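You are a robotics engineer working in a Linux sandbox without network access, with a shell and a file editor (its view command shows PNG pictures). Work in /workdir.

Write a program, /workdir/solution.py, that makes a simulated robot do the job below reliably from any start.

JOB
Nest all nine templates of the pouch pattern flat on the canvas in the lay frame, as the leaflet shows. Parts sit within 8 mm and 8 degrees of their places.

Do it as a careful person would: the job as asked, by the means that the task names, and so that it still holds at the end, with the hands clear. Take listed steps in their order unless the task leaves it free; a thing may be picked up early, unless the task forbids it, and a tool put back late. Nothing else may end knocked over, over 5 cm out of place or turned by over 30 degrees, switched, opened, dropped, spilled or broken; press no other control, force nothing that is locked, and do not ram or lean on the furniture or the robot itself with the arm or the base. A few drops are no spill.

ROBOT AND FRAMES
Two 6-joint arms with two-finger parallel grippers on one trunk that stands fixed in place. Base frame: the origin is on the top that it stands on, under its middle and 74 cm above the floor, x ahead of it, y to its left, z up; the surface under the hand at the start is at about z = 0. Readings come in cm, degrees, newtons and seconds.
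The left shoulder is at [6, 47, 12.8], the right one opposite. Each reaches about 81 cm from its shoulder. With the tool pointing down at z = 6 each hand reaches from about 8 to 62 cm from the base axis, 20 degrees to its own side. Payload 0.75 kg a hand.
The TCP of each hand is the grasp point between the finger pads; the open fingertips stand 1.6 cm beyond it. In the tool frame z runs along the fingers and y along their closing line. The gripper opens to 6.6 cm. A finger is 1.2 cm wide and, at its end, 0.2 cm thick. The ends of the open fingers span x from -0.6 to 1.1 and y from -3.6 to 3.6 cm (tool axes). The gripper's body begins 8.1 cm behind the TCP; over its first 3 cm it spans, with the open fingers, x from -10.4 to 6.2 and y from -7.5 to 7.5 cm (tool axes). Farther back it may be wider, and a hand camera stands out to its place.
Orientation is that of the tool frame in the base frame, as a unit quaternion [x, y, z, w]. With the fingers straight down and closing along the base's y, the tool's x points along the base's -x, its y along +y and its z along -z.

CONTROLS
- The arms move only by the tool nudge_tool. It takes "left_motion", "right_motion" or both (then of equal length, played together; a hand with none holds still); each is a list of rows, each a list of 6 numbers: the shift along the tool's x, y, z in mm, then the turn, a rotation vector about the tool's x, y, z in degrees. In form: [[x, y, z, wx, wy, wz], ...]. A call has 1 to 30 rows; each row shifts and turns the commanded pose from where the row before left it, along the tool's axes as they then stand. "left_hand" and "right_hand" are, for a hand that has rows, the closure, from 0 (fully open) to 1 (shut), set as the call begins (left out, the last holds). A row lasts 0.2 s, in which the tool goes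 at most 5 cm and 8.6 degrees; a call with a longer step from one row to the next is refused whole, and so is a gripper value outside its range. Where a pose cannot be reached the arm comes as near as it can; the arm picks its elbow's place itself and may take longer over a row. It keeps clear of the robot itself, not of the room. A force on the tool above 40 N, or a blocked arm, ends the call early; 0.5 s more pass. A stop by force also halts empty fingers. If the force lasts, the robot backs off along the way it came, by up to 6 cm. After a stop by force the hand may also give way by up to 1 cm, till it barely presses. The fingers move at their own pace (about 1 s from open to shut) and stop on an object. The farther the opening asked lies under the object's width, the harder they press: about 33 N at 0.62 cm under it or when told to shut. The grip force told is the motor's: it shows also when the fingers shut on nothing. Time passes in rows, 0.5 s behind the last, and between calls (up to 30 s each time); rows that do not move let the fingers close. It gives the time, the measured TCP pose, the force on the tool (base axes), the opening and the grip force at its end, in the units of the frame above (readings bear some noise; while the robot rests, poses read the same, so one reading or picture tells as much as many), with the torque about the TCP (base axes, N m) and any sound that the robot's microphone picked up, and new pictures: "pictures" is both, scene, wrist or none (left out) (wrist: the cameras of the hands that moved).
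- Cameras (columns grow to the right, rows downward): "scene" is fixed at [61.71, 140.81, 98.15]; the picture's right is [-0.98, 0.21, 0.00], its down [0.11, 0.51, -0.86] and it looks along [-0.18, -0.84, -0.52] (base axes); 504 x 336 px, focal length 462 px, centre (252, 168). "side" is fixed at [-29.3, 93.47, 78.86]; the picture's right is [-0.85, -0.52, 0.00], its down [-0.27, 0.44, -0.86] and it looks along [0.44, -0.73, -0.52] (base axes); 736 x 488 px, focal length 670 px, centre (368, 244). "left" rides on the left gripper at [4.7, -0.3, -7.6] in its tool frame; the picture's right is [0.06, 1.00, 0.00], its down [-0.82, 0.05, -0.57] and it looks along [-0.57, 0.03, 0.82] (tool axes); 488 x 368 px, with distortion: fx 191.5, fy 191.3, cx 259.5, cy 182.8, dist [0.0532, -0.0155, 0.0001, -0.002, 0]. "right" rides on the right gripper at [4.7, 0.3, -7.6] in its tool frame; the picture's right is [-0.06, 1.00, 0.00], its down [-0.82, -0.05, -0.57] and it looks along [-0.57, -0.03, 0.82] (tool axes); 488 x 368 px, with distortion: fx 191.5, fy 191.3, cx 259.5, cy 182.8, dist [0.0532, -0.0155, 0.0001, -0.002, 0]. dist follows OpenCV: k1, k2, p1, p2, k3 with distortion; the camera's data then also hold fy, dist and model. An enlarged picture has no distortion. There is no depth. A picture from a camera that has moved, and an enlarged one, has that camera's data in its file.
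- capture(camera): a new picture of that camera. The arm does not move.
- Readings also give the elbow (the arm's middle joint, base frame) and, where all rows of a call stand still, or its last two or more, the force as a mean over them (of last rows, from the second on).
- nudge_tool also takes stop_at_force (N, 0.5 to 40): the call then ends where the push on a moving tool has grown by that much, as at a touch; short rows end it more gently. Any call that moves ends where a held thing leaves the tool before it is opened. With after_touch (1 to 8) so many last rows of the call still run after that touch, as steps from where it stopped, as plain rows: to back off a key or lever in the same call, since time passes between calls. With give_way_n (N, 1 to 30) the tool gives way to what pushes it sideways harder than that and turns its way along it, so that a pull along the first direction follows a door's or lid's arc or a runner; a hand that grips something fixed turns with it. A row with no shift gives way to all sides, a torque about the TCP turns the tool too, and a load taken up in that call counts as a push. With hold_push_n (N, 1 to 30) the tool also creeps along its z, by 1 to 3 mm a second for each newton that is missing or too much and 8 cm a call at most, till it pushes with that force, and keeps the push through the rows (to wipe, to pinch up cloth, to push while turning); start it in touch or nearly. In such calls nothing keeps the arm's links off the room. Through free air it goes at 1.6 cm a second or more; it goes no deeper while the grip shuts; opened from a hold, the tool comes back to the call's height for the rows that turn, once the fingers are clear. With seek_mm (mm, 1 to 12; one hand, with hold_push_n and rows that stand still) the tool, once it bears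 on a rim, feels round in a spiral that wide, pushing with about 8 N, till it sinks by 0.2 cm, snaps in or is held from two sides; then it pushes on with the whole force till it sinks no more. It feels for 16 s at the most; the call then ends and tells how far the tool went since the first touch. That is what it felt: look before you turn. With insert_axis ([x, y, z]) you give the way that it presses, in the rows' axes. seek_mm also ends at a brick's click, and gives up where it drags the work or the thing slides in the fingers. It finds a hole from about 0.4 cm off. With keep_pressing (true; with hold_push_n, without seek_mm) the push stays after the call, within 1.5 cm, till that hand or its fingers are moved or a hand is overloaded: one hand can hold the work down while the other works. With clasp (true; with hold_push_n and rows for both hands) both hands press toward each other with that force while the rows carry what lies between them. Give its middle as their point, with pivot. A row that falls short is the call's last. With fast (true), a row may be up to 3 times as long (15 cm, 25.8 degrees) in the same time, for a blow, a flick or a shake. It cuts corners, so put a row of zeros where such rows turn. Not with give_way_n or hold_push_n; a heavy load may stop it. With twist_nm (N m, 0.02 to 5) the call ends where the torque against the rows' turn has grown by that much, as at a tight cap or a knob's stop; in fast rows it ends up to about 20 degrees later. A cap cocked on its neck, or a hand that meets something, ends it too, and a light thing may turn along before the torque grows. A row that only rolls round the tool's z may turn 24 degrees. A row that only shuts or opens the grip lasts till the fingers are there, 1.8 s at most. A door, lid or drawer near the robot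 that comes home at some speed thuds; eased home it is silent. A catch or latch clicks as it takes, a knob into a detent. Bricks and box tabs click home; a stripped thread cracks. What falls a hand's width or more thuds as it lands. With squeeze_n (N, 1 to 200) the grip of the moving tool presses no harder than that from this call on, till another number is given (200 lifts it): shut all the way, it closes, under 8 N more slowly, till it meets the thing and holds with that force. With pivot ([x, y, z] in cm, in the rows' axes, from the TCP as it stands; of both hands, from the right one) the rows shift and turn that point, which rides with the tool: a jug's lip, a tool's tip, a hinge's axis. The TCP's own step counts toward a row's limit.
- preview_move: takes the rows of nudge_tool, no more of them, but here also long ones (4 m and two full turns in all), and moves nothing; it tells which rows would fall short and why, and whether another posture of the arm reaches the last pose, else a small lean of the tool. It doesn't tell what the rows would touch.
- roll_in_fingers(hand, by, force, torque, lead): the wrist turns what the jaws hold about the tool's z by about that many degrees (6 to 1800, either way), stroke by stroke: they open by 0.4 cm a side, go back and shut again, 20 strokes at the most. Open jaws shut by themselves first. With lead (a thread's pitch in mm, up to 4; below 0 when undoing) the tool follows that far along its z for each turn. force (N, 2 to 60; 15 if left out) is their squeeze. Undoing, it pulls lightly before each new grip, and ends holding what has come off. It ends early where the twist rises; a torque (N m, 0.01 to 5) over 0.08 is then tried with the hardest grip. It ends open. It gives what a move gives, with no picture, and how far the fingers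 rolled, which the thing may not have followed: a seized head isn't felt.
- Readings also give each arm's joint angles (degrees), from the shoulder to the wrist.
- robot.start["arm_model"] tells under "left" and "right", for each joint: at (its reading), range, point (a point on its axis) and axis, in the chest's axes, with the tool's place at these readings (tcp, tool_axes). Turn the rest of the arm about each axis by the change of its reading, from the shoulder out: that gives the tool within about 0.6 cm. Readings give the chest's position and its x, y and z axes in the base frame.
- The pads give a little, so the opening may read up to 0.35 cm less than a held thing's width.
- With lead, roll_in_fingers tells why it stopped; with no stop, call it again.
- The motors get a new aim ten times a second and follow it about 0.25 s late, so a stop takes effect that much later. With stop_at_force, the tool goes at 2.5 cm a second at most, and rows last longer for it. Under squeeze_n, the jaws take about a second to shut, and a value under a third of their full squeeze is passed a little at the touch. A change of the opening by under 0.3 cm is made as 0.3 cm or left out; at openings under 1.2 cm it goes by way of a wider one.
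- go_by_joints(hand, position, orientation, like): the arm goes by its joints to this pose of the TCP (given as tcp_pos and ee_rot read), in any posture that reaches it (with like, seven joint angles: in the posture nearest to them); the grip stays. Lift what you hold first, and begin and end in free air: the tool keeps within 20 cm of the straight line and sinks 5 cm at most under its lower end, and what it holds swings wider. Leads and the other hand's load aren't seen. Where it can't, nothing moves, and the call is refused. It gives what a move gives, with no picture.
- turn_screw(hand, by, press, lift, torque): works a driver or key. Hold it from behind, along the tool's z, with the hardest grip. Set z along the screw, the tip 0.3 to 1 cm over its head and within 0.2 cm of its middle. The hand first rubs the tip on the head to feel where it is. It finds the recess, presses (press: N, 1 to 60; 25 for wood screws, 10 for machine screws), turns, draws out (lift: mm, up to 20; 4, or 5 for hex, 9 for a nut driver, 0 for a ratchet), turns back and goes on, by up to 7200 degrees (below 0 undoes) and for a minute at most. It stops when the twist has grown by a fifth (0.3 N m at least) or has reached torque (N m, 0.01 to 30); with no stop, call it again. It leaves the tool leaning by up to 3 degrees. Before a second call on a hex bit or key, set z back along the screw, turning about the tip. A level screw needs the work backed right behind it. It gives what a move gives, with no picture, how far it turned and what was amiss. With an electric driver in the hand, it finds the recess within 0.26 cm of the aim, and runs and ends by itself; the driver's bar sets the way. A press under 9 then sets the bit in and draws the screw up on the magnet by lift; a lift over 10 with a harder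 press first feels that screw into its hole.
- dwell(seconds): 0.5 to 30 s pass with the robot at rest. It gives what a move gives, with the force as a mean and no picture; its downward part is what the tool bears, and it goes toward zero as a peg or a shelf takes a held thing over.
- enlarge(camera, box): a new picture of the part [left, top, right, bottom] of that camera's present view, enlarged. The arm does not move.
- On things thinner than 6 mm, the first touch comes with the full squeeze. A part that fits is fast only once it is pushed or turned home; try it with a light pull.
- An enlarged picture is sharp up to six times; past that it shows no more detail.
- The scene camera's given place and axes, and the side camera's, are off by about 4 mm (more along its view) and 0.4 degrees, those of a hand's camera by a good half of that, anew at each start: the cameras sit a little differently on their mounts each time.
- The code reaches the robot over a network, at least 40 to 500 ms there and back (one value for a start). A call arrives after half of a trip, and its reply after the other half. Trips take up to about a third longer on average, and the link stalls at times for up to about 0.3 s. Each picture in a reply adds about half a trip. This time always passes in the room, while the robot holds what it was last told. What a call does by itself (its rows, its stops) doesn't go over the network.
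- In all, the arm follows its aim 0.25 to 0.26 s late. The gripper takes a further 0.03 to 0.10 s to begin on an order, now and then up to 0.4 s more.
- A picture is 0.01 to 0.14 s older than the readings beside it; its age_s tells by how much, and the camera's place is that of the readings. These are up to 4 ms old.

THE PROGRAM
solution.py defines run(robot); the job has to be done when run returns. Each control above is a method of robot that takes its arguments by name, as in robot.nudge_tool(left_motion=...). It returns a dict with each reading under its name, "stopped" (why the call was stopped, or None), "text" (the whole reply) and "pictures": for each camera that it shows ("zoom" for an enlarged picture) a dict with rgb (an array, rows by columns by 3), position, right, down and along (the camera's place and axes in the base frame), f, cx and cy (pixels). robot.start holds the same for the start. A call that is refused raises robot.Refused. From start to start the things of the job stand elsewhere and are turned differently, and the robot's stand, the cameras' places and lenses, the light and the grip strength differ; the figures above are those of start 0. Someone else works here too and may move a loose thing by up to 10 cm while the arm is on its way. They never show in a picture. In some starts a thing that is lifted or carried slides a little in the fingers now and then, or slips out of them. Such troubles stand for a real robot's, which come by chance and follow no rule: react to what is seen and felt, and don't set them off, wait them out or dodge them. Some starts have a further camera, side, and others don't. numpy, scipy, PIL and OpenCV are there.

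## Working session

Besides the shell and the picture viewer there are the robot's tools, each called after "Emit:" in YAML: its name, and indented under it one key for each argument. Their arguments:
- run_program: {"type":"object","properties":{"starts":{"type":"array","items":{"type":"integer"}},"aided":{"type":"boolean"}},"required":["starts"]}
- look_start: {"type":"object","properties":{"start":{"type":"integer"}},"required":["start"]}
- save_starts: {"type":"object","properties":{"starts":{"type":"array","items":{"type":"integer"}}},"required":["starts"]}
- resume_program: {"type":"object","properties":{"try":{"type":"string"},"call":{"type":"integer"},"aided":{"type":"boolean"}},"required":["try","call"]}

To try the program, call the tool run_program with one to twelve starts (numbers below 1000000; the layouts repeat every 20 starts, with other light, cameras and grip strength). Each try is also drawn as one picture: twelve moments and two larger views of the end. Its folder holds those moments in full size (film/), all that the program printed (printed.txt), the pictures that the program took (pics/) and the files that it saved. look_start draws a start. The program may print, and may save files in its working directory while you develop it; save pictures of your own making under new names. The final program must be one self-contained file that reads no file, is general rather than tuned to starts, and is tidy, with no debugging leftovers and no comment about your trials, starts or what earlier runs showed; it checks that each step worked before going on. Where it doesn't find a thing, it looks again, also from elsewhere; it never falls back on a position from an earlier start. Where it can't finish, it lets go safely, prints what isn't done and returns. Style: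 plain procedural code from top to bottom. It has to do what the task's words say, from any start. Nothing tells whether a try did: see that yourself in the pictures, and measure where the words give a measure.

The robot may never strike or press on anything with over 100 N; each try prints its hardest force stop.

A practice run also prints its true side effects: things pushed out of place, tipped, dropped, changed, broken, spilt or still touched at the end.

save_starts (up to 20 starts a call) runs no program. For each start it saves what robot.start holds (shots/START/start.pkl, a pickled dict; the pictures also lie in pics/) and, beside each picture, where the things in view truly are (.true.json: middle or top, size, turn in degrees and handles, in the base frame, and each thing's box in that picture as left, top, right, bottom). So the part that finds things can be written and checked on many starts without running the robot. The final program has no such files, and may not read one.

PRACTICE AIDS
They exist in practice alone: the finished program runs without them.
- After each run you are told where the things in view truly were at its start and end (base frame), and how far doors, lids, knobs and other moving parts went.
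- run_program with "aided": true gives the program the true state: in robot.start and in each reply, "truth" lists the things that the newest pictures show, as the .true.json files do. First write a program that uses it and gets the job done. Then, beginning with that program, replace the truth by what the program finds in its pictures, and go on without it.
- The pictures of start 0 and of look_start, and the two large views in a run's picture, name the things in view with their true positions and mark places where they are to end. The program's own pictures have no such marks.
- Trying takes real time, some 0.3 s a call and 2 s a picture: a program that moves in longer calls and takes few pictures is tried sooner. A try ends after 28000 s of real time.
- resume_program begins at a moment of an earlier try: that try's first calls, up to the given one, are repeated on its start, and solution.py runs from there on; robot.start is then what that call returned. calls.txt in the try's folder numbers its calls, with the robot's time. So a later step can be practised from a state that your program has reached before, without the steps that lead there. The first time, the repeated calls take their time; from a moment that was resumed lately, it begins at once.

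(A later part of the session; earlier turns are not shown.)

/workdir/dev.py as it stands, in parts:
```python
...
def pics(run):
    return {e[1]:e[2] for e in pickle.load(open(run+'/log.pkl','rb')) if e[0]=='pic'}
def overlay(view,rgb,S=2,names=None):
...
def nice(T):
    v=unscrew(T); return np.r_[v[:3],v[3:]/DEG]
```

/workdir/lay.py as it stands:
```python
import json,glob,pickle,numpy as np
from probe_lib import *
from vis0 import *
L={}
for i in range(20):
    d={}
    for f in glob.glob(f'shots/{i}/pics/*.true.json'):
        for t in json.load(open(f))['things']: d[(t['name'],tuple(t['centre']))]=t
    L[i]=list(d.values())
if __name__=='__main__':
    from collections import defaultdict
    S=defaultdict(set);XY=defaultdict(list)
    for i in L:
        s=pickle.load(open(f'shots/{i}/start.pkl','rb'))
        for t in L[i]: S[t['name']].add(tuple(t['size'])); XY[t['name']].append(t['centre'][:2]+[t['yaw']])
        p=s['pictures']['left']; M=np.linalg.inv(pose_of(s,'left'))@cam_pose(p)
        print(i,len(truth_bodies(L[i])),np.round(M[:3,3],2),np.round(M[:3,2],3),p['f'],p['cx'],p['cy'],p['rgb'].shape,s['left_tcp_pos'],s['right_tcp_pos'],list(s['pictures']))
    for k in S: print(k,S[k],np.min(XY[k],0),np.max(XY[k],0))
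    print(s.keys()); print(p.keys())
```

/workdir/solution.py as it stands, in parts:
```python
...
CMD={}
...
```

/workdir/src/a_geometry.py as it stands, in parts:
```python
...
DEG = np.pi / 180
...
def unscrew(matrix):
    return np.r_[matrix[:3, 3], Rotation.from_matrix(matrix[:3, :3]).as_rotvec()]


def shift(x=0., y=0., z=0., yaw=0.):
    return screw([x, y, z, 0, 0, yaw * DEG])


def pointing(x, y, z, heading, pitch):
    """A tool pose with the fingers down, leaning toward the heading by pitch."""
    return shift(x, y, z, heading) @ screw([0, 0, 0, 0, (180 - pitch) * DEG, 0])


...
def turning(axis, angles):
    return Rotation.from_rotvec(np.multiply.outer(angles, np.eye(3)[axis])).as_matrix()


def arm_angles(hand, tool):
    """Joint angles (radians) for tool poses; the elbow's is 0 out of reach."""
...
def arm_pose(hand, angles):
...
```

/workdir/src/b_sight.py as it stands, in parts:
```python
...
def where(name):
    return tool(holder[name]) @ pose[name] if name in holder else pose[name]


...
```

View /workdir/tmp/m.png

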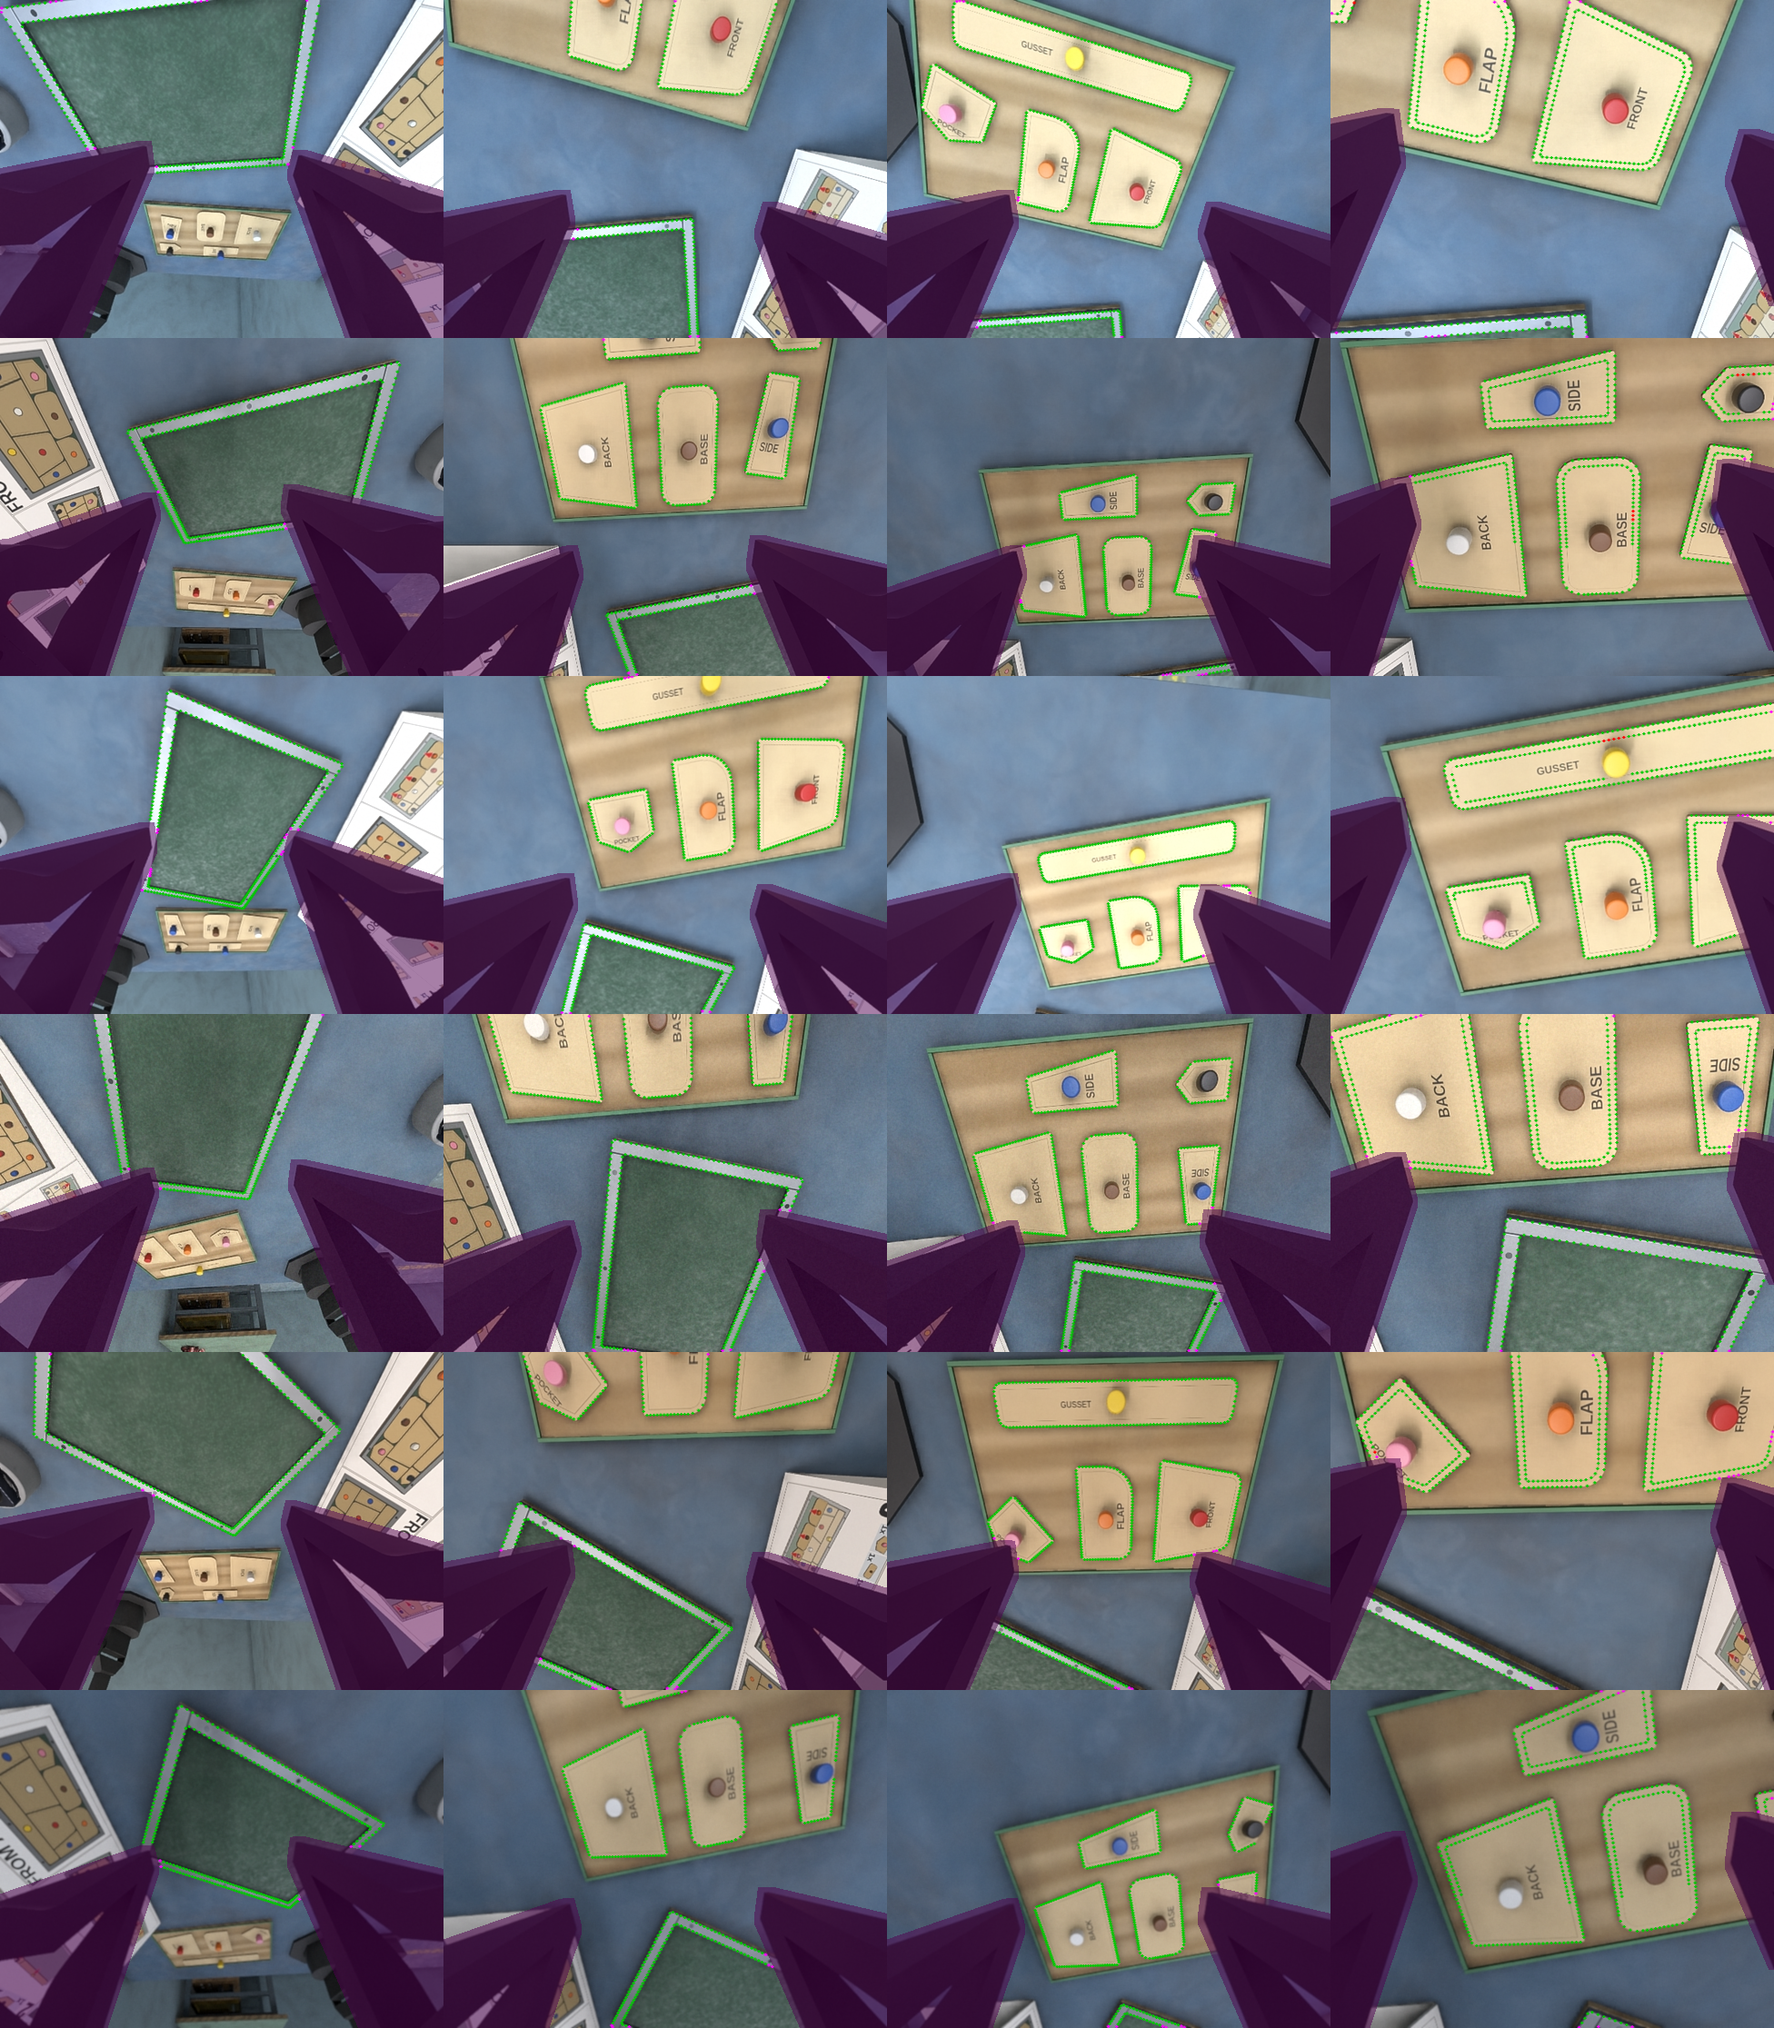

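```bash
cd /workdir; python - <<'E'
import pickle,numpy as np
np.set_printoptions(precision=2,suppress=True,linewidth=200)
C=[c for c in pickle.load(open('tmp/col.pkl','rb')) if np.isfinite(c[1]).all() and np.isfinite(c[2]).all()]
def ch(a): return a/a.sum(1,keepdims=True)
for k in sorted({c[0] for c in C}):
    a=np.array([c[1] for c in C if c[0]==k]); p=np.array([c[2] for c in C if c[0]==k])
    print(k,len(a),np.median(a,0).round(),'chroma',ch(a).mean(0),ch(a).min(0),ch(a).max(0),'rel',np.percentile(a.sum(1)/p.sum(1),[0,50,100]))
p=np.array([c[2] for c in C]); print('plate',np.median(p,0),ch(p).mean(0),ch(p).min(0),ch(p).max(0),np.percentile(p.mean(1),[0,50,100]))
E
```

```text
body 34 [222. 224. 222.] chroma [0.33 0.33 0.33] [0.32 0.33 0.32] [0.34 0.34 0.34] rel [1.11 1.25 1.35]
face 32 [200.  78.  77.] chroma [0.56 0.22 0.22] [0.51 0.21 0.2 ] [0.6  0.24 0.25] rel [0.57 0.63 0.66]
flap 34 [243. 150.  99.] chroma [0.49 0.31 0.2 ] [0.41 0.3  0.16] [0.53 0.34 0.25] rel [0.78 0.86 0.91]
gusset 20 [243. 214.  92.] chroma [0.44 0.39 0.17] [0.38 0.38 0.14] [0.47 0.41 0.24] rel [0.9  0.94 0.99]
pocket 22 [248. 166. 192.] chroma [0.39 0.28 0.32] [0.34 0.27 0.31] [0.42 0.32 0.35] rel [1.03 1.06 1.11]
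side 42 [ 82. 109. 179.] chroma [0.22 0.3  0.48] [0.2  0.29 0.46] [0.24 0.3  0.51] rel [0.68 0.74 0.81]
sole 35 [133. 104.  90.] chroma [0.41 0.32 0.27] [0.38 0.31 0.26] [0.42 0.32 0.3 ] rel [0.56 0.61 0.7 ]
tab 16 [91. 92. 96.] chroma [0.33 0.33 0.34] [0.32 0.32 0.32] [0.35 0.33 0.36] rel [0.38 0.54 0.59]
plate [210.73 186.17 148.84] [0.38 0.34 0.27] [0.35 0.34 0.26] [0.4  0.35 0.3 ] [140.44 181.54 242.94]
```

```bash
cd /workdir
cat > exp3.py <<'E'

import pickle
def rd(r,h):
    T=np.eye(4); T[:3,:3]=Rotation.from_quat(r[h+'_ee_rot']).as_matrix(); T[:3,3]=r[h+'_tcp_pos']; return T
def run(robot):
    LOG=[]; rng=np.random.default_rng(1)
    for h,sg in (('left',1),('right',-1)):
        T=pointing(35,35*sg,25,-60*sg,0)
        r=robot.go_by_joints(hand=h,position=list(T[:3,3]),orientation=list(Rotation.from_matrix(T[:3,:3]).as_quat()))
        LOG.append(('sync',h,T,rd(r,h),r['text']))
    h='left'; cmd=pointing(35,35,25,-60,0); now=None
    def send(poses):
        nonlocal cmd,now
        rows=[]
        for B in poses:
            v=unscrew(inv(cmd)@B); rows.append([float(x) for x in np.r_[v[:3]*10,v[3:]/DEG]]); cmd=B
        r=robot.nudge_tool(left_motion=rows); now=rd(r,h); return r
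    A=cmd; B=pointing(32,0,10,-50,15); qa,qb=arm_angles(h,A),arm_angles(h,B)
    send([arm_pose(h,qa+(qb-qa)*k/20) for k in range(1,21)])
    lag=np.array([[.3,.8,.4,.3,.25,.4],[.3,.5,.6,.3,.25,.4]])*DEG
    for i in range(48):
        mode='ABCD'[i%4]
        goal=shift(*rng.uniform(-.4,.4,2),(i//4%2)*-1.2)@B; qg=arm_angles(h,goal)
        for k in range(2):
            q=arm_angles(h,now); e=qg-q; s=np.sign(e); mid=(lag[1]-lag[0])/2; half=lag.mean(0)
            act=abs(e)>np.array([.04,.05,.06,.12,.12,.25])*DEG
            push=np.where(act,qg+mid+s*half,q+mid); rest=np.where(act,qg,q)+mid; first=np.where(act,q+mid+s*half,q+mid)
            if mode=='A': Q=[push]*3+[rest]
            if mode=='B': Q=[first+(push-first)*a for a in (0,.3,.6,.85,1,1,1)]+[rest]
            if mode=='C': Q=[first+(push-first)*a for a in (0,.3,.6,.85,1)]
            if mode=='D': Q=[qg+mid+s*half*a*(-1)**j for j,a in enumerate((1.6,1.5,1.4,1.3,1.2,1.1,1,.9,.8,.7,0))]
            r=send([arm_pose(h,x) for x in Q])
            LOG.append((mode,k,goal,q,qg,push,act,arm_angles(h,now),now,np.array(r['left_joint angles']),r['t']))
    T=now; r=robot.go_by_joints(hand=h,position=list(T[:3,3]),orientation=list(Rotation.from_matrix(T[:3,:3]).as_quat())); LOG.append(('sync',h,T,rd(r,h),r['text']))
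    pickle.dump(LOG,open('log.pkl','wb'))
E
cat src/a_geometry.py exp3.py > solution.py
```

```text
(no output)
```

Emit:
run_program:
  starts: [1,8,13]

```text
start 1: the program ran to its end; ended at 201 s after 100 calls; force stops 0; side effects: none; picture: runs/008_start1/film.png
truly, at the start (base frame, cm): lay frame middle [28.2, 4.4, 1.0], turned -169.0 degrees; gusset template middle [33.5, 50.2, 2.1], turned -8.0 degrees; tab template middle [24.7, -34.8, 2.1], turned 1.0 degrees; side template middle [38.4, -35.4, 2.1], turned -89.0 degrees; face panel template middle [41.6, 38.0, 2.1], turned 82.0 degrees; body panel template middle [45.8, -24.6, 2.1], turned -89.0 degrees; side template middle [24.9, -26.3, 2.1], turned 171.0 degrees; flap template middle [30.8, 39.5, 2.1], turned 82.0 degrees; sole panel template middle [34.7, -24.6, 2.1], turned -89.0 degrees; pocket template middle [20.7, 44.1, 2.1], turned -25.0 degrees; pouch fittings board middle [36.2, -28.3, 0.6], turned -89.0 degrees; pouch leaflet middle [62.2, 7.1, 13.3], turned -91.0 degrees; pouch parts board middle [32.4, 42.8, 0.6], turned -98.0 degrees
truly, at the end (base frame, cm): lay frame middle [28.2, 4.4, 1.0], turned -169.0 degrees; gusset template middle [33.5, 50.2, 2.1], turned -8.0 degrees; tab template middle [24.7, -34.8, 2.1], turned 1.0 degrees; side template middle [38.4, -35.4, 2.1], turned -89.0 degrees; face panel template middle [41.6, 38.0, 2.1], turned 82.0 degrees; body panel template middle [45.8, -24.6, 2.1], turned -89.0 degrees; side template middle [24.9, -26.3, 2.1], turned 171.0 degrees; flap template middle [30.8, 39.5, 2.1], turned 82.0 degrees; sole panel template middle [34.7, -24.6, 2.1], turned -89.0 degrees; pocket template middle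 [20.7, 44.1, 2.1], turned -25.0 degrees; pouch fittings board middle [36.2, -28.3, 0.6], turned -89.0 degrees; pouch leaflet middle [62.2, 7.1, 13.3], turned -91.0 degrees; pouch parts board middle [32.4, 42.8, 0.6], turned -98.0 degrees

start 8: the program ran to its end; ended at 208 s after 100 calls; force stops 0; side effects: none; picture: runs/008_start8/film.png
truly, at the start (base frame, cm): lay frame middle [39.7, -5.5, 1.0], turned -86.0 degrees; gusset template middle [32.1, 37.2, 2.1], turned 4.0 degrees; tab template middle [31.0, -45.3, 2.1], turned 109.0 degrees; side template middle [48.1, -46.1, 2.1], turned 77.0 degrees; face panel template middle [42.5, 27.0, 2.1], turned 94.0 degrees; body panel template middle [48.0, -35.3, 2.1], turned -93.0 degrees; side template middle [26.6, -33.0, 2.1], turned -3.0 degrees; flap template middle [31.7, 26.2, 2.1], turned 94.0 degrees; sole panel template middle [36.9, -34.4, 2.1], turned -93.0 degrees; pocket template middle [21.9, 25.5, 2.1], turned 4.0 degrees; pouch fittings board middle [38.2, -38.3, 0.6], turned -93.0 degrees; pouch parts board middle [32.6, 29.8, 0.6], turned -86.0 degrees
truly, at the end (base frame, cm): lay frame middle [39.7, -5.5, 1.0], turned -86.0 degrees; gusset template middle [32.1, 37.2, 2.1], turned 4.0 degrees; tab template middle [31.0, -45.3, 2.1], turned 109.0 degrees; side template middle [48.1, -46.1, 2.1], turned 77.0 degrees; face panel template middle [42.5, 27.0, 2.1], turned 94.0 degrees; body panel template middle [48.0, -35.3, 2.1], turned -93.0 degrees; side template middle [26.6, -33.0, 2.1], turned -3.0 degrees; flap template middle [31.7, 26.2, 2.1], turned 94.0 degrees; sole panel template middle [36.9, -34.4, 2.1], turned -93.0 degrees; pocket template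 middle [21.9, 25.5, 2.1], turned 4.0 degrees; pouch fittings board middle [38.2, -38.3, 0.6], turned -93.0 degrees; pouch parts board middle [32.6, 29.8, 0.6], turned -86.0 degrees; pouch leaflet middle [64.9, 1.7, 13.3], turned -89.0 degrees

start 13: the program ran to its end; ended at 200 s after 100 calls; force stops 0; side effects: none; picture: runs/008_start13/film.png
truly, at the start (base frame, cm): lay frame middle [35.5, 1.9, 1.0], turned 38.0 degrees; gusset template middle [34.4, 44.4, 2.1], turned -1.0 degrees; tab template middle [31.6, -39.2, 2.1], turned -7.0 degrees; side template middle [44.9, -41.9, 2.1], turned -97.0 degrees; face panel template middle [43.8, 33.2, 2.1], turned 89.0 degrees; body panel template middle [53.9, -32.4, 2.1], turned -97.0 degrees; side template middle [32.8, -28.4, 2.1], turned -7.0 degrees; flap template middle [32.9, 33.5, 2.1], turned 89.0 degrees; sole panel template middle [43.0, -30.6, 2.1], turned -97.0 degrees; pocket template middle [23.1, 33.7, 2.1], turned -1.0 degrees; pouch fittings board middle [43.9, -34.6, 0.6], turned -97.0 degrees; pouch leaflet middle [67.7, 5.1, 13.3], turned -90.0 degrees; pouch parts board middle [34.2, 37.0, 0.6], turned -91.0 degrees
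truly, at the end (base frame, cm): lay frame middle [35.5, 1.9, 1.0], turned 38.0 degrees; gusset template middle [34.4, 44.4, 2.1], turned -1.0 degrees; tab template middle [31.6, -39.2, 2.1], turned -7.0 degrees; side template middle [44.9, -41.9, 2.1], turned -97.0 degrees; face panel template middle [43.8, 33.2, 2.1], turned 89.0 degrees; body panel template middle [53.9, -32.4, 2.1], turned -97.0 degrees; side template middle [32.8, -28.4, 2.1], turned -7.0 degrees; flap template middle [32.9, 33.5, 2.1], turned 89.0 degrees; sole panel template middle [43.0, -30.6, 2.1], turned -97.0 degrees; pocket template middle [23.1, 33.7, 2.1], turned -1.0 degrees; pouch fittings board middle [43.9, -34.6, 0.6], turned -97.0 degrees; pouch leaflet middle [67.7, 5.1, 13.3], turned -90.0 degrees; pouch parts board middle [34.2, 37.0, 0.6], turned -91.0 degrees
```

```bash
cd /workdir; cat > t9.py <<'E'
exec(open('dev.py').read())
for r in sorted(glob.glob('runs/008_*')):
    L=pickle.load(open(r+'/log.pkl','rb')); print(r)
    for e in L:
        if e[0]=='sync': print(nice(inv(e[2])@e[3]),e[4][:100].replace('\n',' '))
    for m in 'ABCD':
        E=[e for e in L if e[0]==m]; d=np.array([e[7]-e[4] for e in E])/DEG; s=np.array([np.sign(e[4]-e[3])*e[6] for e in E]); k=np.array([e[1] for e in E])
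        err=np.array([e[8][:3,3]-e[2][:3,3] for e in E])*10
        f=lambda fn,sg:np.array([fn(d[(s[:,j]==sg),j]) if (s[:,j]==sg).sum()>1 else np.nan for j in range(6)])
        print(m,'up',f(np.mean,1),'sd',f(np.std,1),'| dn',f(np.mean,-1),'sd',f(np.std,-1),'| xyz sd',err[k==0].std(0),err[k==1].std(0))
E
python t9.py
```

```text
runs/008_start1
[-0.22 -0.01  0.62  0.73  1.03 -0.25] t: 2.0 left_tcp_pos: [35.1, 34.8, 24.38] left_ee_rot: [0.498, 0.867, -0.001, -0.011] left_contact_fo
[-0.25  0.13  0.63 -0.71  0.78 -0.  ] t: 3.7 left_tcp_pos: [35.09, 34.82, 24.33] left_ee_rot: [0.498, 0.867, -0.001, -0.011] left_contact_
[ 0.17 -0.01  0.42 -0.01  0.53  0.06] t: 201.3 left_tcp_pos: [31.44, 0.47, 6.89] left_ee_rot: [0.421, 0.901, -0.043, 0.1] left_contact_for
A up [-0.06  0.81  0.7   0.09  0.17 -0.1 ] sd [0.06 0.07 0.28 0.1  0.23 0.17] | dn [-0.1   0.94  0.5  -0.04  0.07 -0.16] sd [0.06 0.3  0.22 0.12 0.25 0.09] | xyz sd [0.95 0.83 2.69] [0.8  0.6  2.35]
B up [-0.06   nan  0.64  0.03  0.19 -0.12] sd [0.08  nan 0.16 0.15 0.24 0.2 ] | dn [-0.11  0.81  0.37 -0.06  0.11 -0.07] sd [0.14 0.34 0.2  0.13 0.16 0.23] | xyz sd [1.19 0.79 3.55] [0.75 0.65 2.28]
C up [-0.07   nan  0.49  0.27  0.53 -0.01] sd [0.07  nan 0.32 0.11 0.23 0.22] | dn [-0.19  0.86  0.34 -0.13  0.03 -0.28] sd [0.06 0.41 0.21 0.1  0.23 0.24] | xyz sd [0.93 1.25 3.65] [0.87 1.09 3.59]
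D up [-0.1    nan  0.52   nan  0.4  -0.2 ] sd [0.06  nan 0.12  nan 0.08 0.08] | dn [-0.06  0.96  0.68  0.16  0.18 -0.18] sd [0.05 0.22 0.23 0.1  0.24 0.11] | xyz sd [0.53 1.01 2.13] [0.7  0.93 1.8 ]
runs/008_start13
[-0.25 -0.1   0.63  0.63  1.09 -0.25] t: 2.1 left_tcp_pos: [35.04, 34.73, 24.37] left_ee_rot: [0.498, 0.867, 0.0, -0.011] left_contact_for
[-0.27  0.07  0.63 -0.63  1.09  0.1 ] t: 3.8 left_tcp_pos: [35.02, 34.75, 24.35] left_ee_rot: [0.498, 0.867, 0.0, -0.011] left_contact_for
[ 0.22  0.04  0.43 -0.1   0.56  0.12] t: 200.3 left_tcp_pos: [31.61, 0.35, 6.95] left_ee_rot: [0.422, 0.9, -0.041, 0.101] left_contact_for
A up [-0.03  1.07  0.35 -0.    0.26 -0.05] sd [0.06 0.22 0.3  0.15 0.16 0.2 ] | dn [0.1  1.12 0.26 0.02 0.19 0.08] sd [0.09 0.2  0.22 0.15 0.22 0.15] | xyz sd [0.82 1.19 2.1 ] [0.64 0.68 2.45]
B up [ 0.     nan  0.41  0.03  0.05 -0.  ] sd [0.07  nan 0.32 0.08 0.18 0.22] | dn [ 0.04  0.96  0.1  -0.06  0.29 -0.06] sd [0.04 0.32 0.26 0.03 0.22 0.11] | xyz sd [0.68 1.26 4.  ] [0.58 0.81 3.21]
C up [-0.02   nan  0.42  0.21   nan  0.23] sd [0.05  nan 0.22 0.06  nan 0.13] | dn [ 0.11  0.97  0.05 -0.14  0.12 -0.04] sd [0.05 0.41 0.24 0.18 0.22 0.19] | xyz sd [0.98 1.44 4.58] [0.7  0.79 3.54]
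D up [-0.08  0.81  0.27  0.06  0.19  0.14] sd [0.05 0.14 0.16 0.09 0.3  0.07] | dn [0.14 1.05 0.4  0.03 0.29 0.02] sd [0.04 0.22 0.18 0.11 0.16 0.1 ] | xyz sd [1.03 0.84 1.75] [0.89 0.83 1.74]
runs/008_start8
[-0.07  0.22  0.65  1.04  1.12 -0.67] t: 1.3 left_tcp_pos: [35.22, 35.05, 24.35] left_ee_rot: [0.495, 0.869, -0.003, -0.013] left_contact_
[-0.06 -0.29  0.64 -0.77  0.88  0.67] t: 2.9 left_tcp_pos: [35.18, 35.06, 24.34] left_ee_rot: [0.495, 0.869, -0.003, -0.013] left_contact_
[ 0.21 -0.02  0.43 -0.1   0.56  0.12] t: 207.7 left_tcp_pos: [31.65, 0.32, 7.07] left_ee_rot: [0.421, 0.9, -0.044, 0.104] left_contact_for
A up [ 0.03  0.95  0.29 -0.04  0.12  0.24] sd [0.1  0.07 0.28 0.12 0.2  0.07] | dn [-0.02  1.02  0.42 -0.2   0.1   0.02] sd [0.09 0.17 0.19 0.19 0.12 0.14] | xyz sd [0.85 0.92 2.11] [0.7  0.55 1.37]
B up [ 0.05   nan  0.69 -0.04  0.1   0.24] sd [0.06  nan 0.07 0.1  0.16 0.15] | dn [-0.02  0.81  0.35 -0.16 -0.03 -0.07] sd [0.07 0.32 0.15 0.13 0.19 0.15] | xyz sd [0.84 0.57 3.55] [0.65 0.82 3.07]
C up [-0.01   nan  0.67  0.24  0.54 -0.  ] sd [0.04  nan 0.17 0.09 0.22 0.03] | dn [-0.03  0.8   0.26 -0.23 -0.05 -0.03] sd [0.04 0.41 0.22 0.13 0.14 0.14] | xyz sd [0.72 1.06 4.37] [0.61 1.15 3.78]
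D up [-0.05  0.63  0.36  0.02 -0.01 -0.01] sd [0.06 0.04 0.19 0.12 0.15 0.1 ] | dn [0.05 0.98 0.55 0.07 0.29 0.09] sd [0.04 0.14 0.2  0.11 0.23 0.12] | xyz sd [0.62 1.   1.05] [0.64 0.67 0.79]
```

```bash
cd /workdir; cat > t10.py <<'E'
exec(open('dev.py').read())
im=np.full((900,1800,3),255,np.uint8)
for ri,r in enumerate(sorted(glob.glob('runs/008_*'))):
    L=pickle.load(open(r+'/log.pkl','rb'))
    for e in L:
        if e[0] in 'AB':
            x=(e[5]-e[3])/DEG; y=(e[7]-e[5])/DEG
            for j in range(6):
                c=(300+600*(j%3),225+450*(j//3)); cv2.circle(im,(int(c[0]+100*x[j]),int(c[1]-100*y[j])),3,[(255,0,0),(0,160,0),(0,0,255)][ri],-1 if e[0]=='A' else 1)
for j in range(6):
    c=(300+600*(j%3),225+450*(j//3))
    for k in range(-2,3):
        cv2.line(im,(c[0]-280,c[1]+100*k),(c[0]+280,c[1]+100*k),(200,200,200) if k else 0); cv2.line(im,(c[0]+100*k,c[1]-210),(c[0]+100*k,c[1]+210),(200,200,200) if k else 0)
cv2.imwrite('tmp/m.png',im)
E
python t10.py
```

```text
(no output)
```

View /workdir/tmp/m.png

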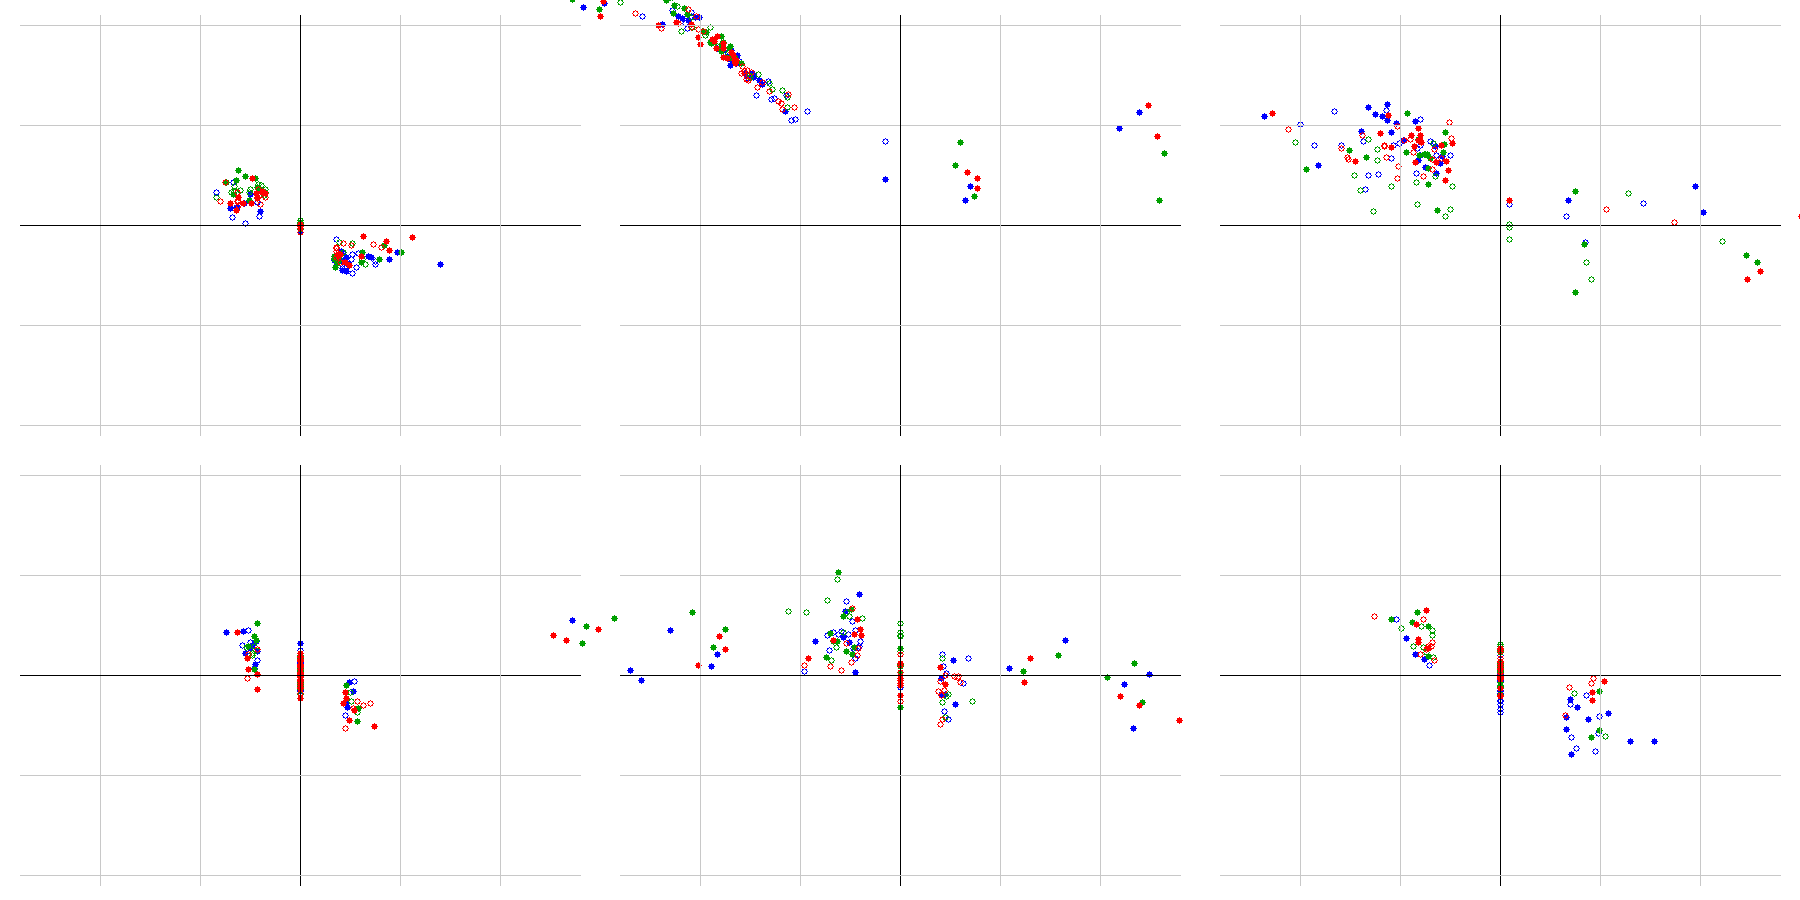

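```bash
cd /workdir; cat > exp4.py <<'E'

import pickle
def rd(r,h):
    T=np.eye(4); T[:3,:3]=Rotation.from_quat(r[h+'_ee_rot']).as_matrix(); T[:3,3]=r[h+'_tcp_pos']; return T
def run(robot):
    LOG=[]; rng=np.random.default_rng(1); CMD={}
    for h,sg in (('left',1),('right',-1)):
        T=pointing(35,40*sg,25,-10*sg,0); CMD[h]=T
        r=robot.go_by_joints(hand=h,position=list(T[:3,3]),orientation=list(Rotation.from_matrix(T[:3,:3]).as_quat()))
    def send(h,Q):
        rows=[]
        for q in Q:
            B=arm_pose(h,q); v=unscrew(inv(CMD[h])@B); rows.append([float(x) for x in np.r_[v[:3]*10,v[3:]/DEG]]); CMD[h]=B
        for i in range(0,len(rows),30): r=robot.nudge_tool(**{h+'_motion':rows[i:i+30]})
        return r
    def move(h,qb):
        qa=arm_angles(h,CMD[h]); n=int(abs(qb-qa).sum()/DEG/3.5)+2
        return send(h,[qa+(qb-qa)*k/n for k in range(1,n+1)])
    for h,sg in (('left',1),('right',-1)):
        for rad,az,rel,pitch in [(25,-20,0,0),(30,-20,60,10),(32,-20,150,25),(40,-30,-60,10),(40,-50,0,30),(48,-60,0,0),(52,-60,50,10),(56,-60,-30,0),(60,-65,0,20),(66,-65,20,30),(64,-65,-30,28)]:
            T=pointing(6+rad*np.cos(az*DEG),sg*(47+rad*np.sin(az*DEG)),10,sg*(az+rel),pitch); qg=arm_angles(h,T)
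            move(h,qg)
            for k in range(4):
                s=rng.choice([-1,1],6) if k%2==0 else -s
                q0=arm_angles(h,rd(move(h,qg-s*np.array([1.2,2.6,2,1.2,1.2,1.5])*DEG),h))
                r=send(h,[qg]*3); LOG.append((h,T,qg,s,q0,arm_angles(h,rd(r,h)),r[h+'_contact_force']))
        move(h,arm_angles(h,pointing(35,40*sg,25,-10*sg,0)))
    pickle.dump(LOG,open('log.pkl','wb'))
E
cat src/a_geometry.py exp4.py > solution.py
```

```text
(no output)
```

Emit:
run_program:
  starts: [104,211,317]

```text
start 104: the program ran to its end; ended at 463 s after 222 calls; force stops 0; side effects: none; picture: runs/009_start104/film.png
truly, at the start (base frame, cm): lay frame middle [32.9, -1.0, 1.0], turned 175.0 degrees; gusset template middle [36.4, 44.6, 2.1], turned -7.0 degrees; tab template middle [23.3, -39.7, 2.1], turned 1.0 degrees; side template middle [36.9, -40.4, 2.1], turned -89.0 degrees; face panel template middle [44.7, 32.5, 2.1], turned 83.0 degrees; body panel template middle [44.4, -29.6, 2.1], turned -89.0 degrees; side template middle [22.9, -28.8, 2.1], turned 1.0 degrees; flap template middle [33.9, 33.8, 2.1], turned 83.0 degrees; sole panel template middle [33.3, -29.5, 2.1], turned -89.0 degrees; pocket template middle [24.1, 35.0, 2.1], turned -7.0 degrees; pouch fittings board middle [34.7, -33.3, 0.6], turned -89.0 degrees; pouch leaflet middle [66.2, 7.5, 13.3], turned -91.0 degrees; pouch parts board middle [35.5, 37.1, 0.6], turned -97.0 degrees
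truly, at the end (base frame, cm): lay frame middle [32.9, -1.0, 1.0], turned 175.0 degrees; gusset template middle [36.4, 44.6, 2.1], turned -7.0 degrees; tab template middle [23.3, -39.7, 2.1], turned 1.0 degrees; side template middle [36.9, -40.4, 2.1], turned -89.0 degrees; face panel template middle [44.7, 32.5, 2.1], turned 83.0 degrees; body panel template middle [44.4, -29.6, 2.1], turned -89.0 degrees; side template middle [22.9, -28.8, 2.1], turned 1.0 degrees; flap template middle [33.9, 33.8, 2.1], turned 83.0 degrees; sole panel template middle [33.3, -29.5, 2.1], turned -89.0 degrees; pocket template middle [24.1, 35.0, 2.1], turned -7.0 degrees; pouch parts board middle [35.5, 37.1, 0.6], turned -97.0 degrees; pouch fittings board middle [34.7, -33.3, 0.6], turned -89.0 degrees

start 211: the program ran to its end; ended at 467 s after 222 calls; force stops 0; side effects: none; picture: runs/009_start211/film.png
truly, at the start (base frame, cm): lay frame middle [28.0, 3.9, 1.0], turned -14.0 degrees; gusset template middle [34.2, 48.5, 2.1], turned 2.0 degrees; tab template middle [39.6, -35.5, 2.1], turned -57.0 degrees; side template middle [29.2, -34.0, 2.1], turned -97.0 degrees; face panel template middle [44.2, 37.8, 2.1], turned 92.0 degrees; body panel template middle [38.2, -24.5, 2.1], turned -97.0 degrees; side template middle [17.0, -28.0, 2.1], turned 177.0 degrees; flap template middle [33.3, 37.5, 2.1], turned 92.0 degrees; sole panel template middle [27.3, -22.8, 2.1], turned -97.0 degrees; pocket template middle [23.5, 37.2, 2.1], turned 2.0 degrees; pouch leaflet middle [58.5, 3.5, 13.3], turned -91.0 degrees; pouch fittings board middle [28.2, -26.7, 0.6], turned -97.0 degrees; pouch parts board middle [34.4, 41.0, 0.6], turned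 -88.0 degrees
truly, at the end (base frame, cm): lay frame middle [28.0, 3.9, 1.0], turned -14.0 degrees; gusset template middle [34.2, 48.5, 2.1], turned 2.0 degrees; tab template middle [39.6, -35.5, 2.1], turned -57.0 degrees; side template middle [26.7, -32.3, 2.1], turned -98.0 degrees; face panel template middle [44.2, 37.8, 2.1], turned 92.0 degrees; body panel template middle [38.2, -24.5, 2.1], turned -97.0 degrees; side template middle [17.0, -28.0, 2.1], turned 177.0 degrees; flap template middle [33.3, 37.5, 2.1], turned 92.0 degrees; sole panel template middle [27.3, -22.8, 2.1], turned -97.0 degrees; pocket template middle [23.5, 37.2, 2.1], turned 2.0 degrees; pouch parts board middle [34.4, 41.0, 0.6], turned -88.0 degrees; pouch fittings board middle [28.2, -26.7, 0.6], turned -97.0 degrees

start 317: the program ran to its end; ended at 501 s after 222 calls; force stops 0; side effects: none; picture: runs/009_start317/film.png
truly, at the start (base frame, cm): lay frame middle [37.7, 7.2, 1.0], turned -87.0 degrees; gusset template middle [37.7, 50.7, 2.1], turned -8.0 degrees; tab template middle [17.0, -33.9, 2.1], turned 170.0 degrees; side template middle [31.5, -35.4, 2.1], turned -100.0 degrees; face panel template middle [42.1, 39.3, 2.1], turned 78.0 degrees; body panel template middle [40.9, -26.3, 2.1], turned -100.0 degrees; side template middle [19.9, -21.5, 2.1], turned -10.0 degrees; flap template middle [31.4, 41.6, 2.1], turned 78.0 degrees; sole panel template middle [30.0, -24.1, 2.1], turned -100.0 degrees; pocket template middle [21.1, 46.0, 2.1], turned -85.0 degrees; pouch fittings board middle [30.7, -28.1, 0.6], turned -100.0 degrees; pouch leaflet middle [61.8, 6.3, 13.3], turned -90.0 degrees; pouch parts board middle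 [33.3, 44.7, 0.6], turned -102.0 degrees
truly, at the end (base frame, cm): lay frame middle [37.7, 7.2, 1.0], turned -87.0 degrees; gusset template middle [37.7, 50.7, 2.1], turned -8.0 degrees; tab template middle [17.0, -33.9, 2.1], turned 170.0 degrees; side template middle [31.5, -35.4, 2.1], turned -100.0 degrees; face panel template middle [42.1, 39.3, 2.1], turned 78.0 degrees; body panel template middle [40.9, -26.3, 2.1], turned -100.0 degrees; side template middle [19.9, -21.5, 2.1], turned -10.0 degrees; flap template middle [31.4, 41.6, 2.1], turned 78.0 degrees; sole panel template middle [30.0, -24.1, 2.1], turned -100.0 degrees; pocket template middle [21.1, 46.0, 2.1], turned -85.0 degrees; pouch parts board middle [33.3, 44.7, 0.6], turned -102.0 degrees; pouch fittings board middle [30.7, -28.1, 0.6], turned -100.0 degrees
```

```bash
cd /workdir; cat > t11.py <<'E'
exec(open('dev.py').read())
def levers(h,q):
    T=arm_pose(h,q); out=turning(2,q[0])[:,0]; ax=turning(2,q[0])@turning(1,q[1]+q[2]); ax5=ax@turning(2,q[3])
    t=T[:3,2]; tq=np.cross(t,[0,0,-1])
    return np.sin(q[1]),np.sin(q[1]+q[2]),t@out,tq@ax[:,2],tq@ax5[:,1]
for r in sorted(glob.glob('runs/009_*')):
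  L=pickle.load(open(r+'/log.pkl','rb'))
  for h in HANDS:
    E=[e for e in L if e[0]==h]; d=np.array([e[5]-e[2] for e in E])/DEG; s=np.array([e[3] for e in E]); lv=np.array([levers(h,e[2]) for e in E]); o=[]
    for j,cols in enumerate([[],[0,1,2],[1,2],[3],[4],[]]):
        A=np.c_[np.ones(len(E)),lv[:,cols],-s[:,j]]
        if j==1: A=np.c_[A,-s[:,j]*(lv[:,0]-.7)]
        x=np.linalg.lstsq(A,d[:,j],rcond=None)[0]; o.append(f'{x} {np.std(d[:,j]-A@x):.2f}')
    print(r[9:],h,*o,sep=' | ')
E
python t11.py
```

```text
start104 | left | [0.04 0.25] 0.18 | [-1.47  0.91  2.22  0.14  0.84  0.52] 0.17 | [ 1.4  -1.    0.1   0.35] 0.35 | [0.18 0.75 0.14] 0.22 | [-0.01  0.39  0.13] 0.23 | [-0.25  0.29] 0.28
start104 | right | [0.01 0.25] 0.14 | [-1.04  0.92  1.91  0.31  0.8   0.52] 0.21 | [ 1.58 -1.27  0.04  0.34] 0.33 | [-0.23  1.28  0.09] 0.23 | [0.02 0.1  0.1 ] 0.28 | [0.25 0.26] 0.31
start211 | left | [0.09 0.26] 0.19 | [-0.49  0.88  1.1   0.67  0.64  0.26] 0.25 | [ 1.08 -0.57 -0.68  0.48] 0.42 | [0.14 0.93 0.08] 0.20 | [0.01 0.53 0.15] 0.34 | [-0.13  0.31] 0.24
start211 | right | [0.   0.22] 0.19 | [-0.01  1.13  0.72  0.37  0.75  0.43] 0.28 | [ 0.89 -0.45 -0.35  0.36] 0.45 | [-0.19  1.22  0.14] 0.19 | [-0.11  0.68  0.07] 0.33 | [0.19 0.27] 0.27
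start317 | left | [0.09 0.18] 0.11 | [-2.01  0.72  2.85  0.31  0.81  0.57] 0.14 | [ 1.18 -0.75  0.01  0.37] 0.29 | [0.11 0.97 0.13] 0.19 | [-0.    0.39  0.08] 0.20 | [-0.16  0.3 ] 0.26
start317 | right | [-0.01  0.19] 0.09 | [ 1.04  1.31 -0.52  0.11  0.75  0.5 ] 0.19 | [0.32 0.1  0.28 0.36] 0.32 | [-0.19  0.68  0.13] 0.18 | [-0.01  0.27  0.06] 0.23 | [0.19 0.28] 0.20
```

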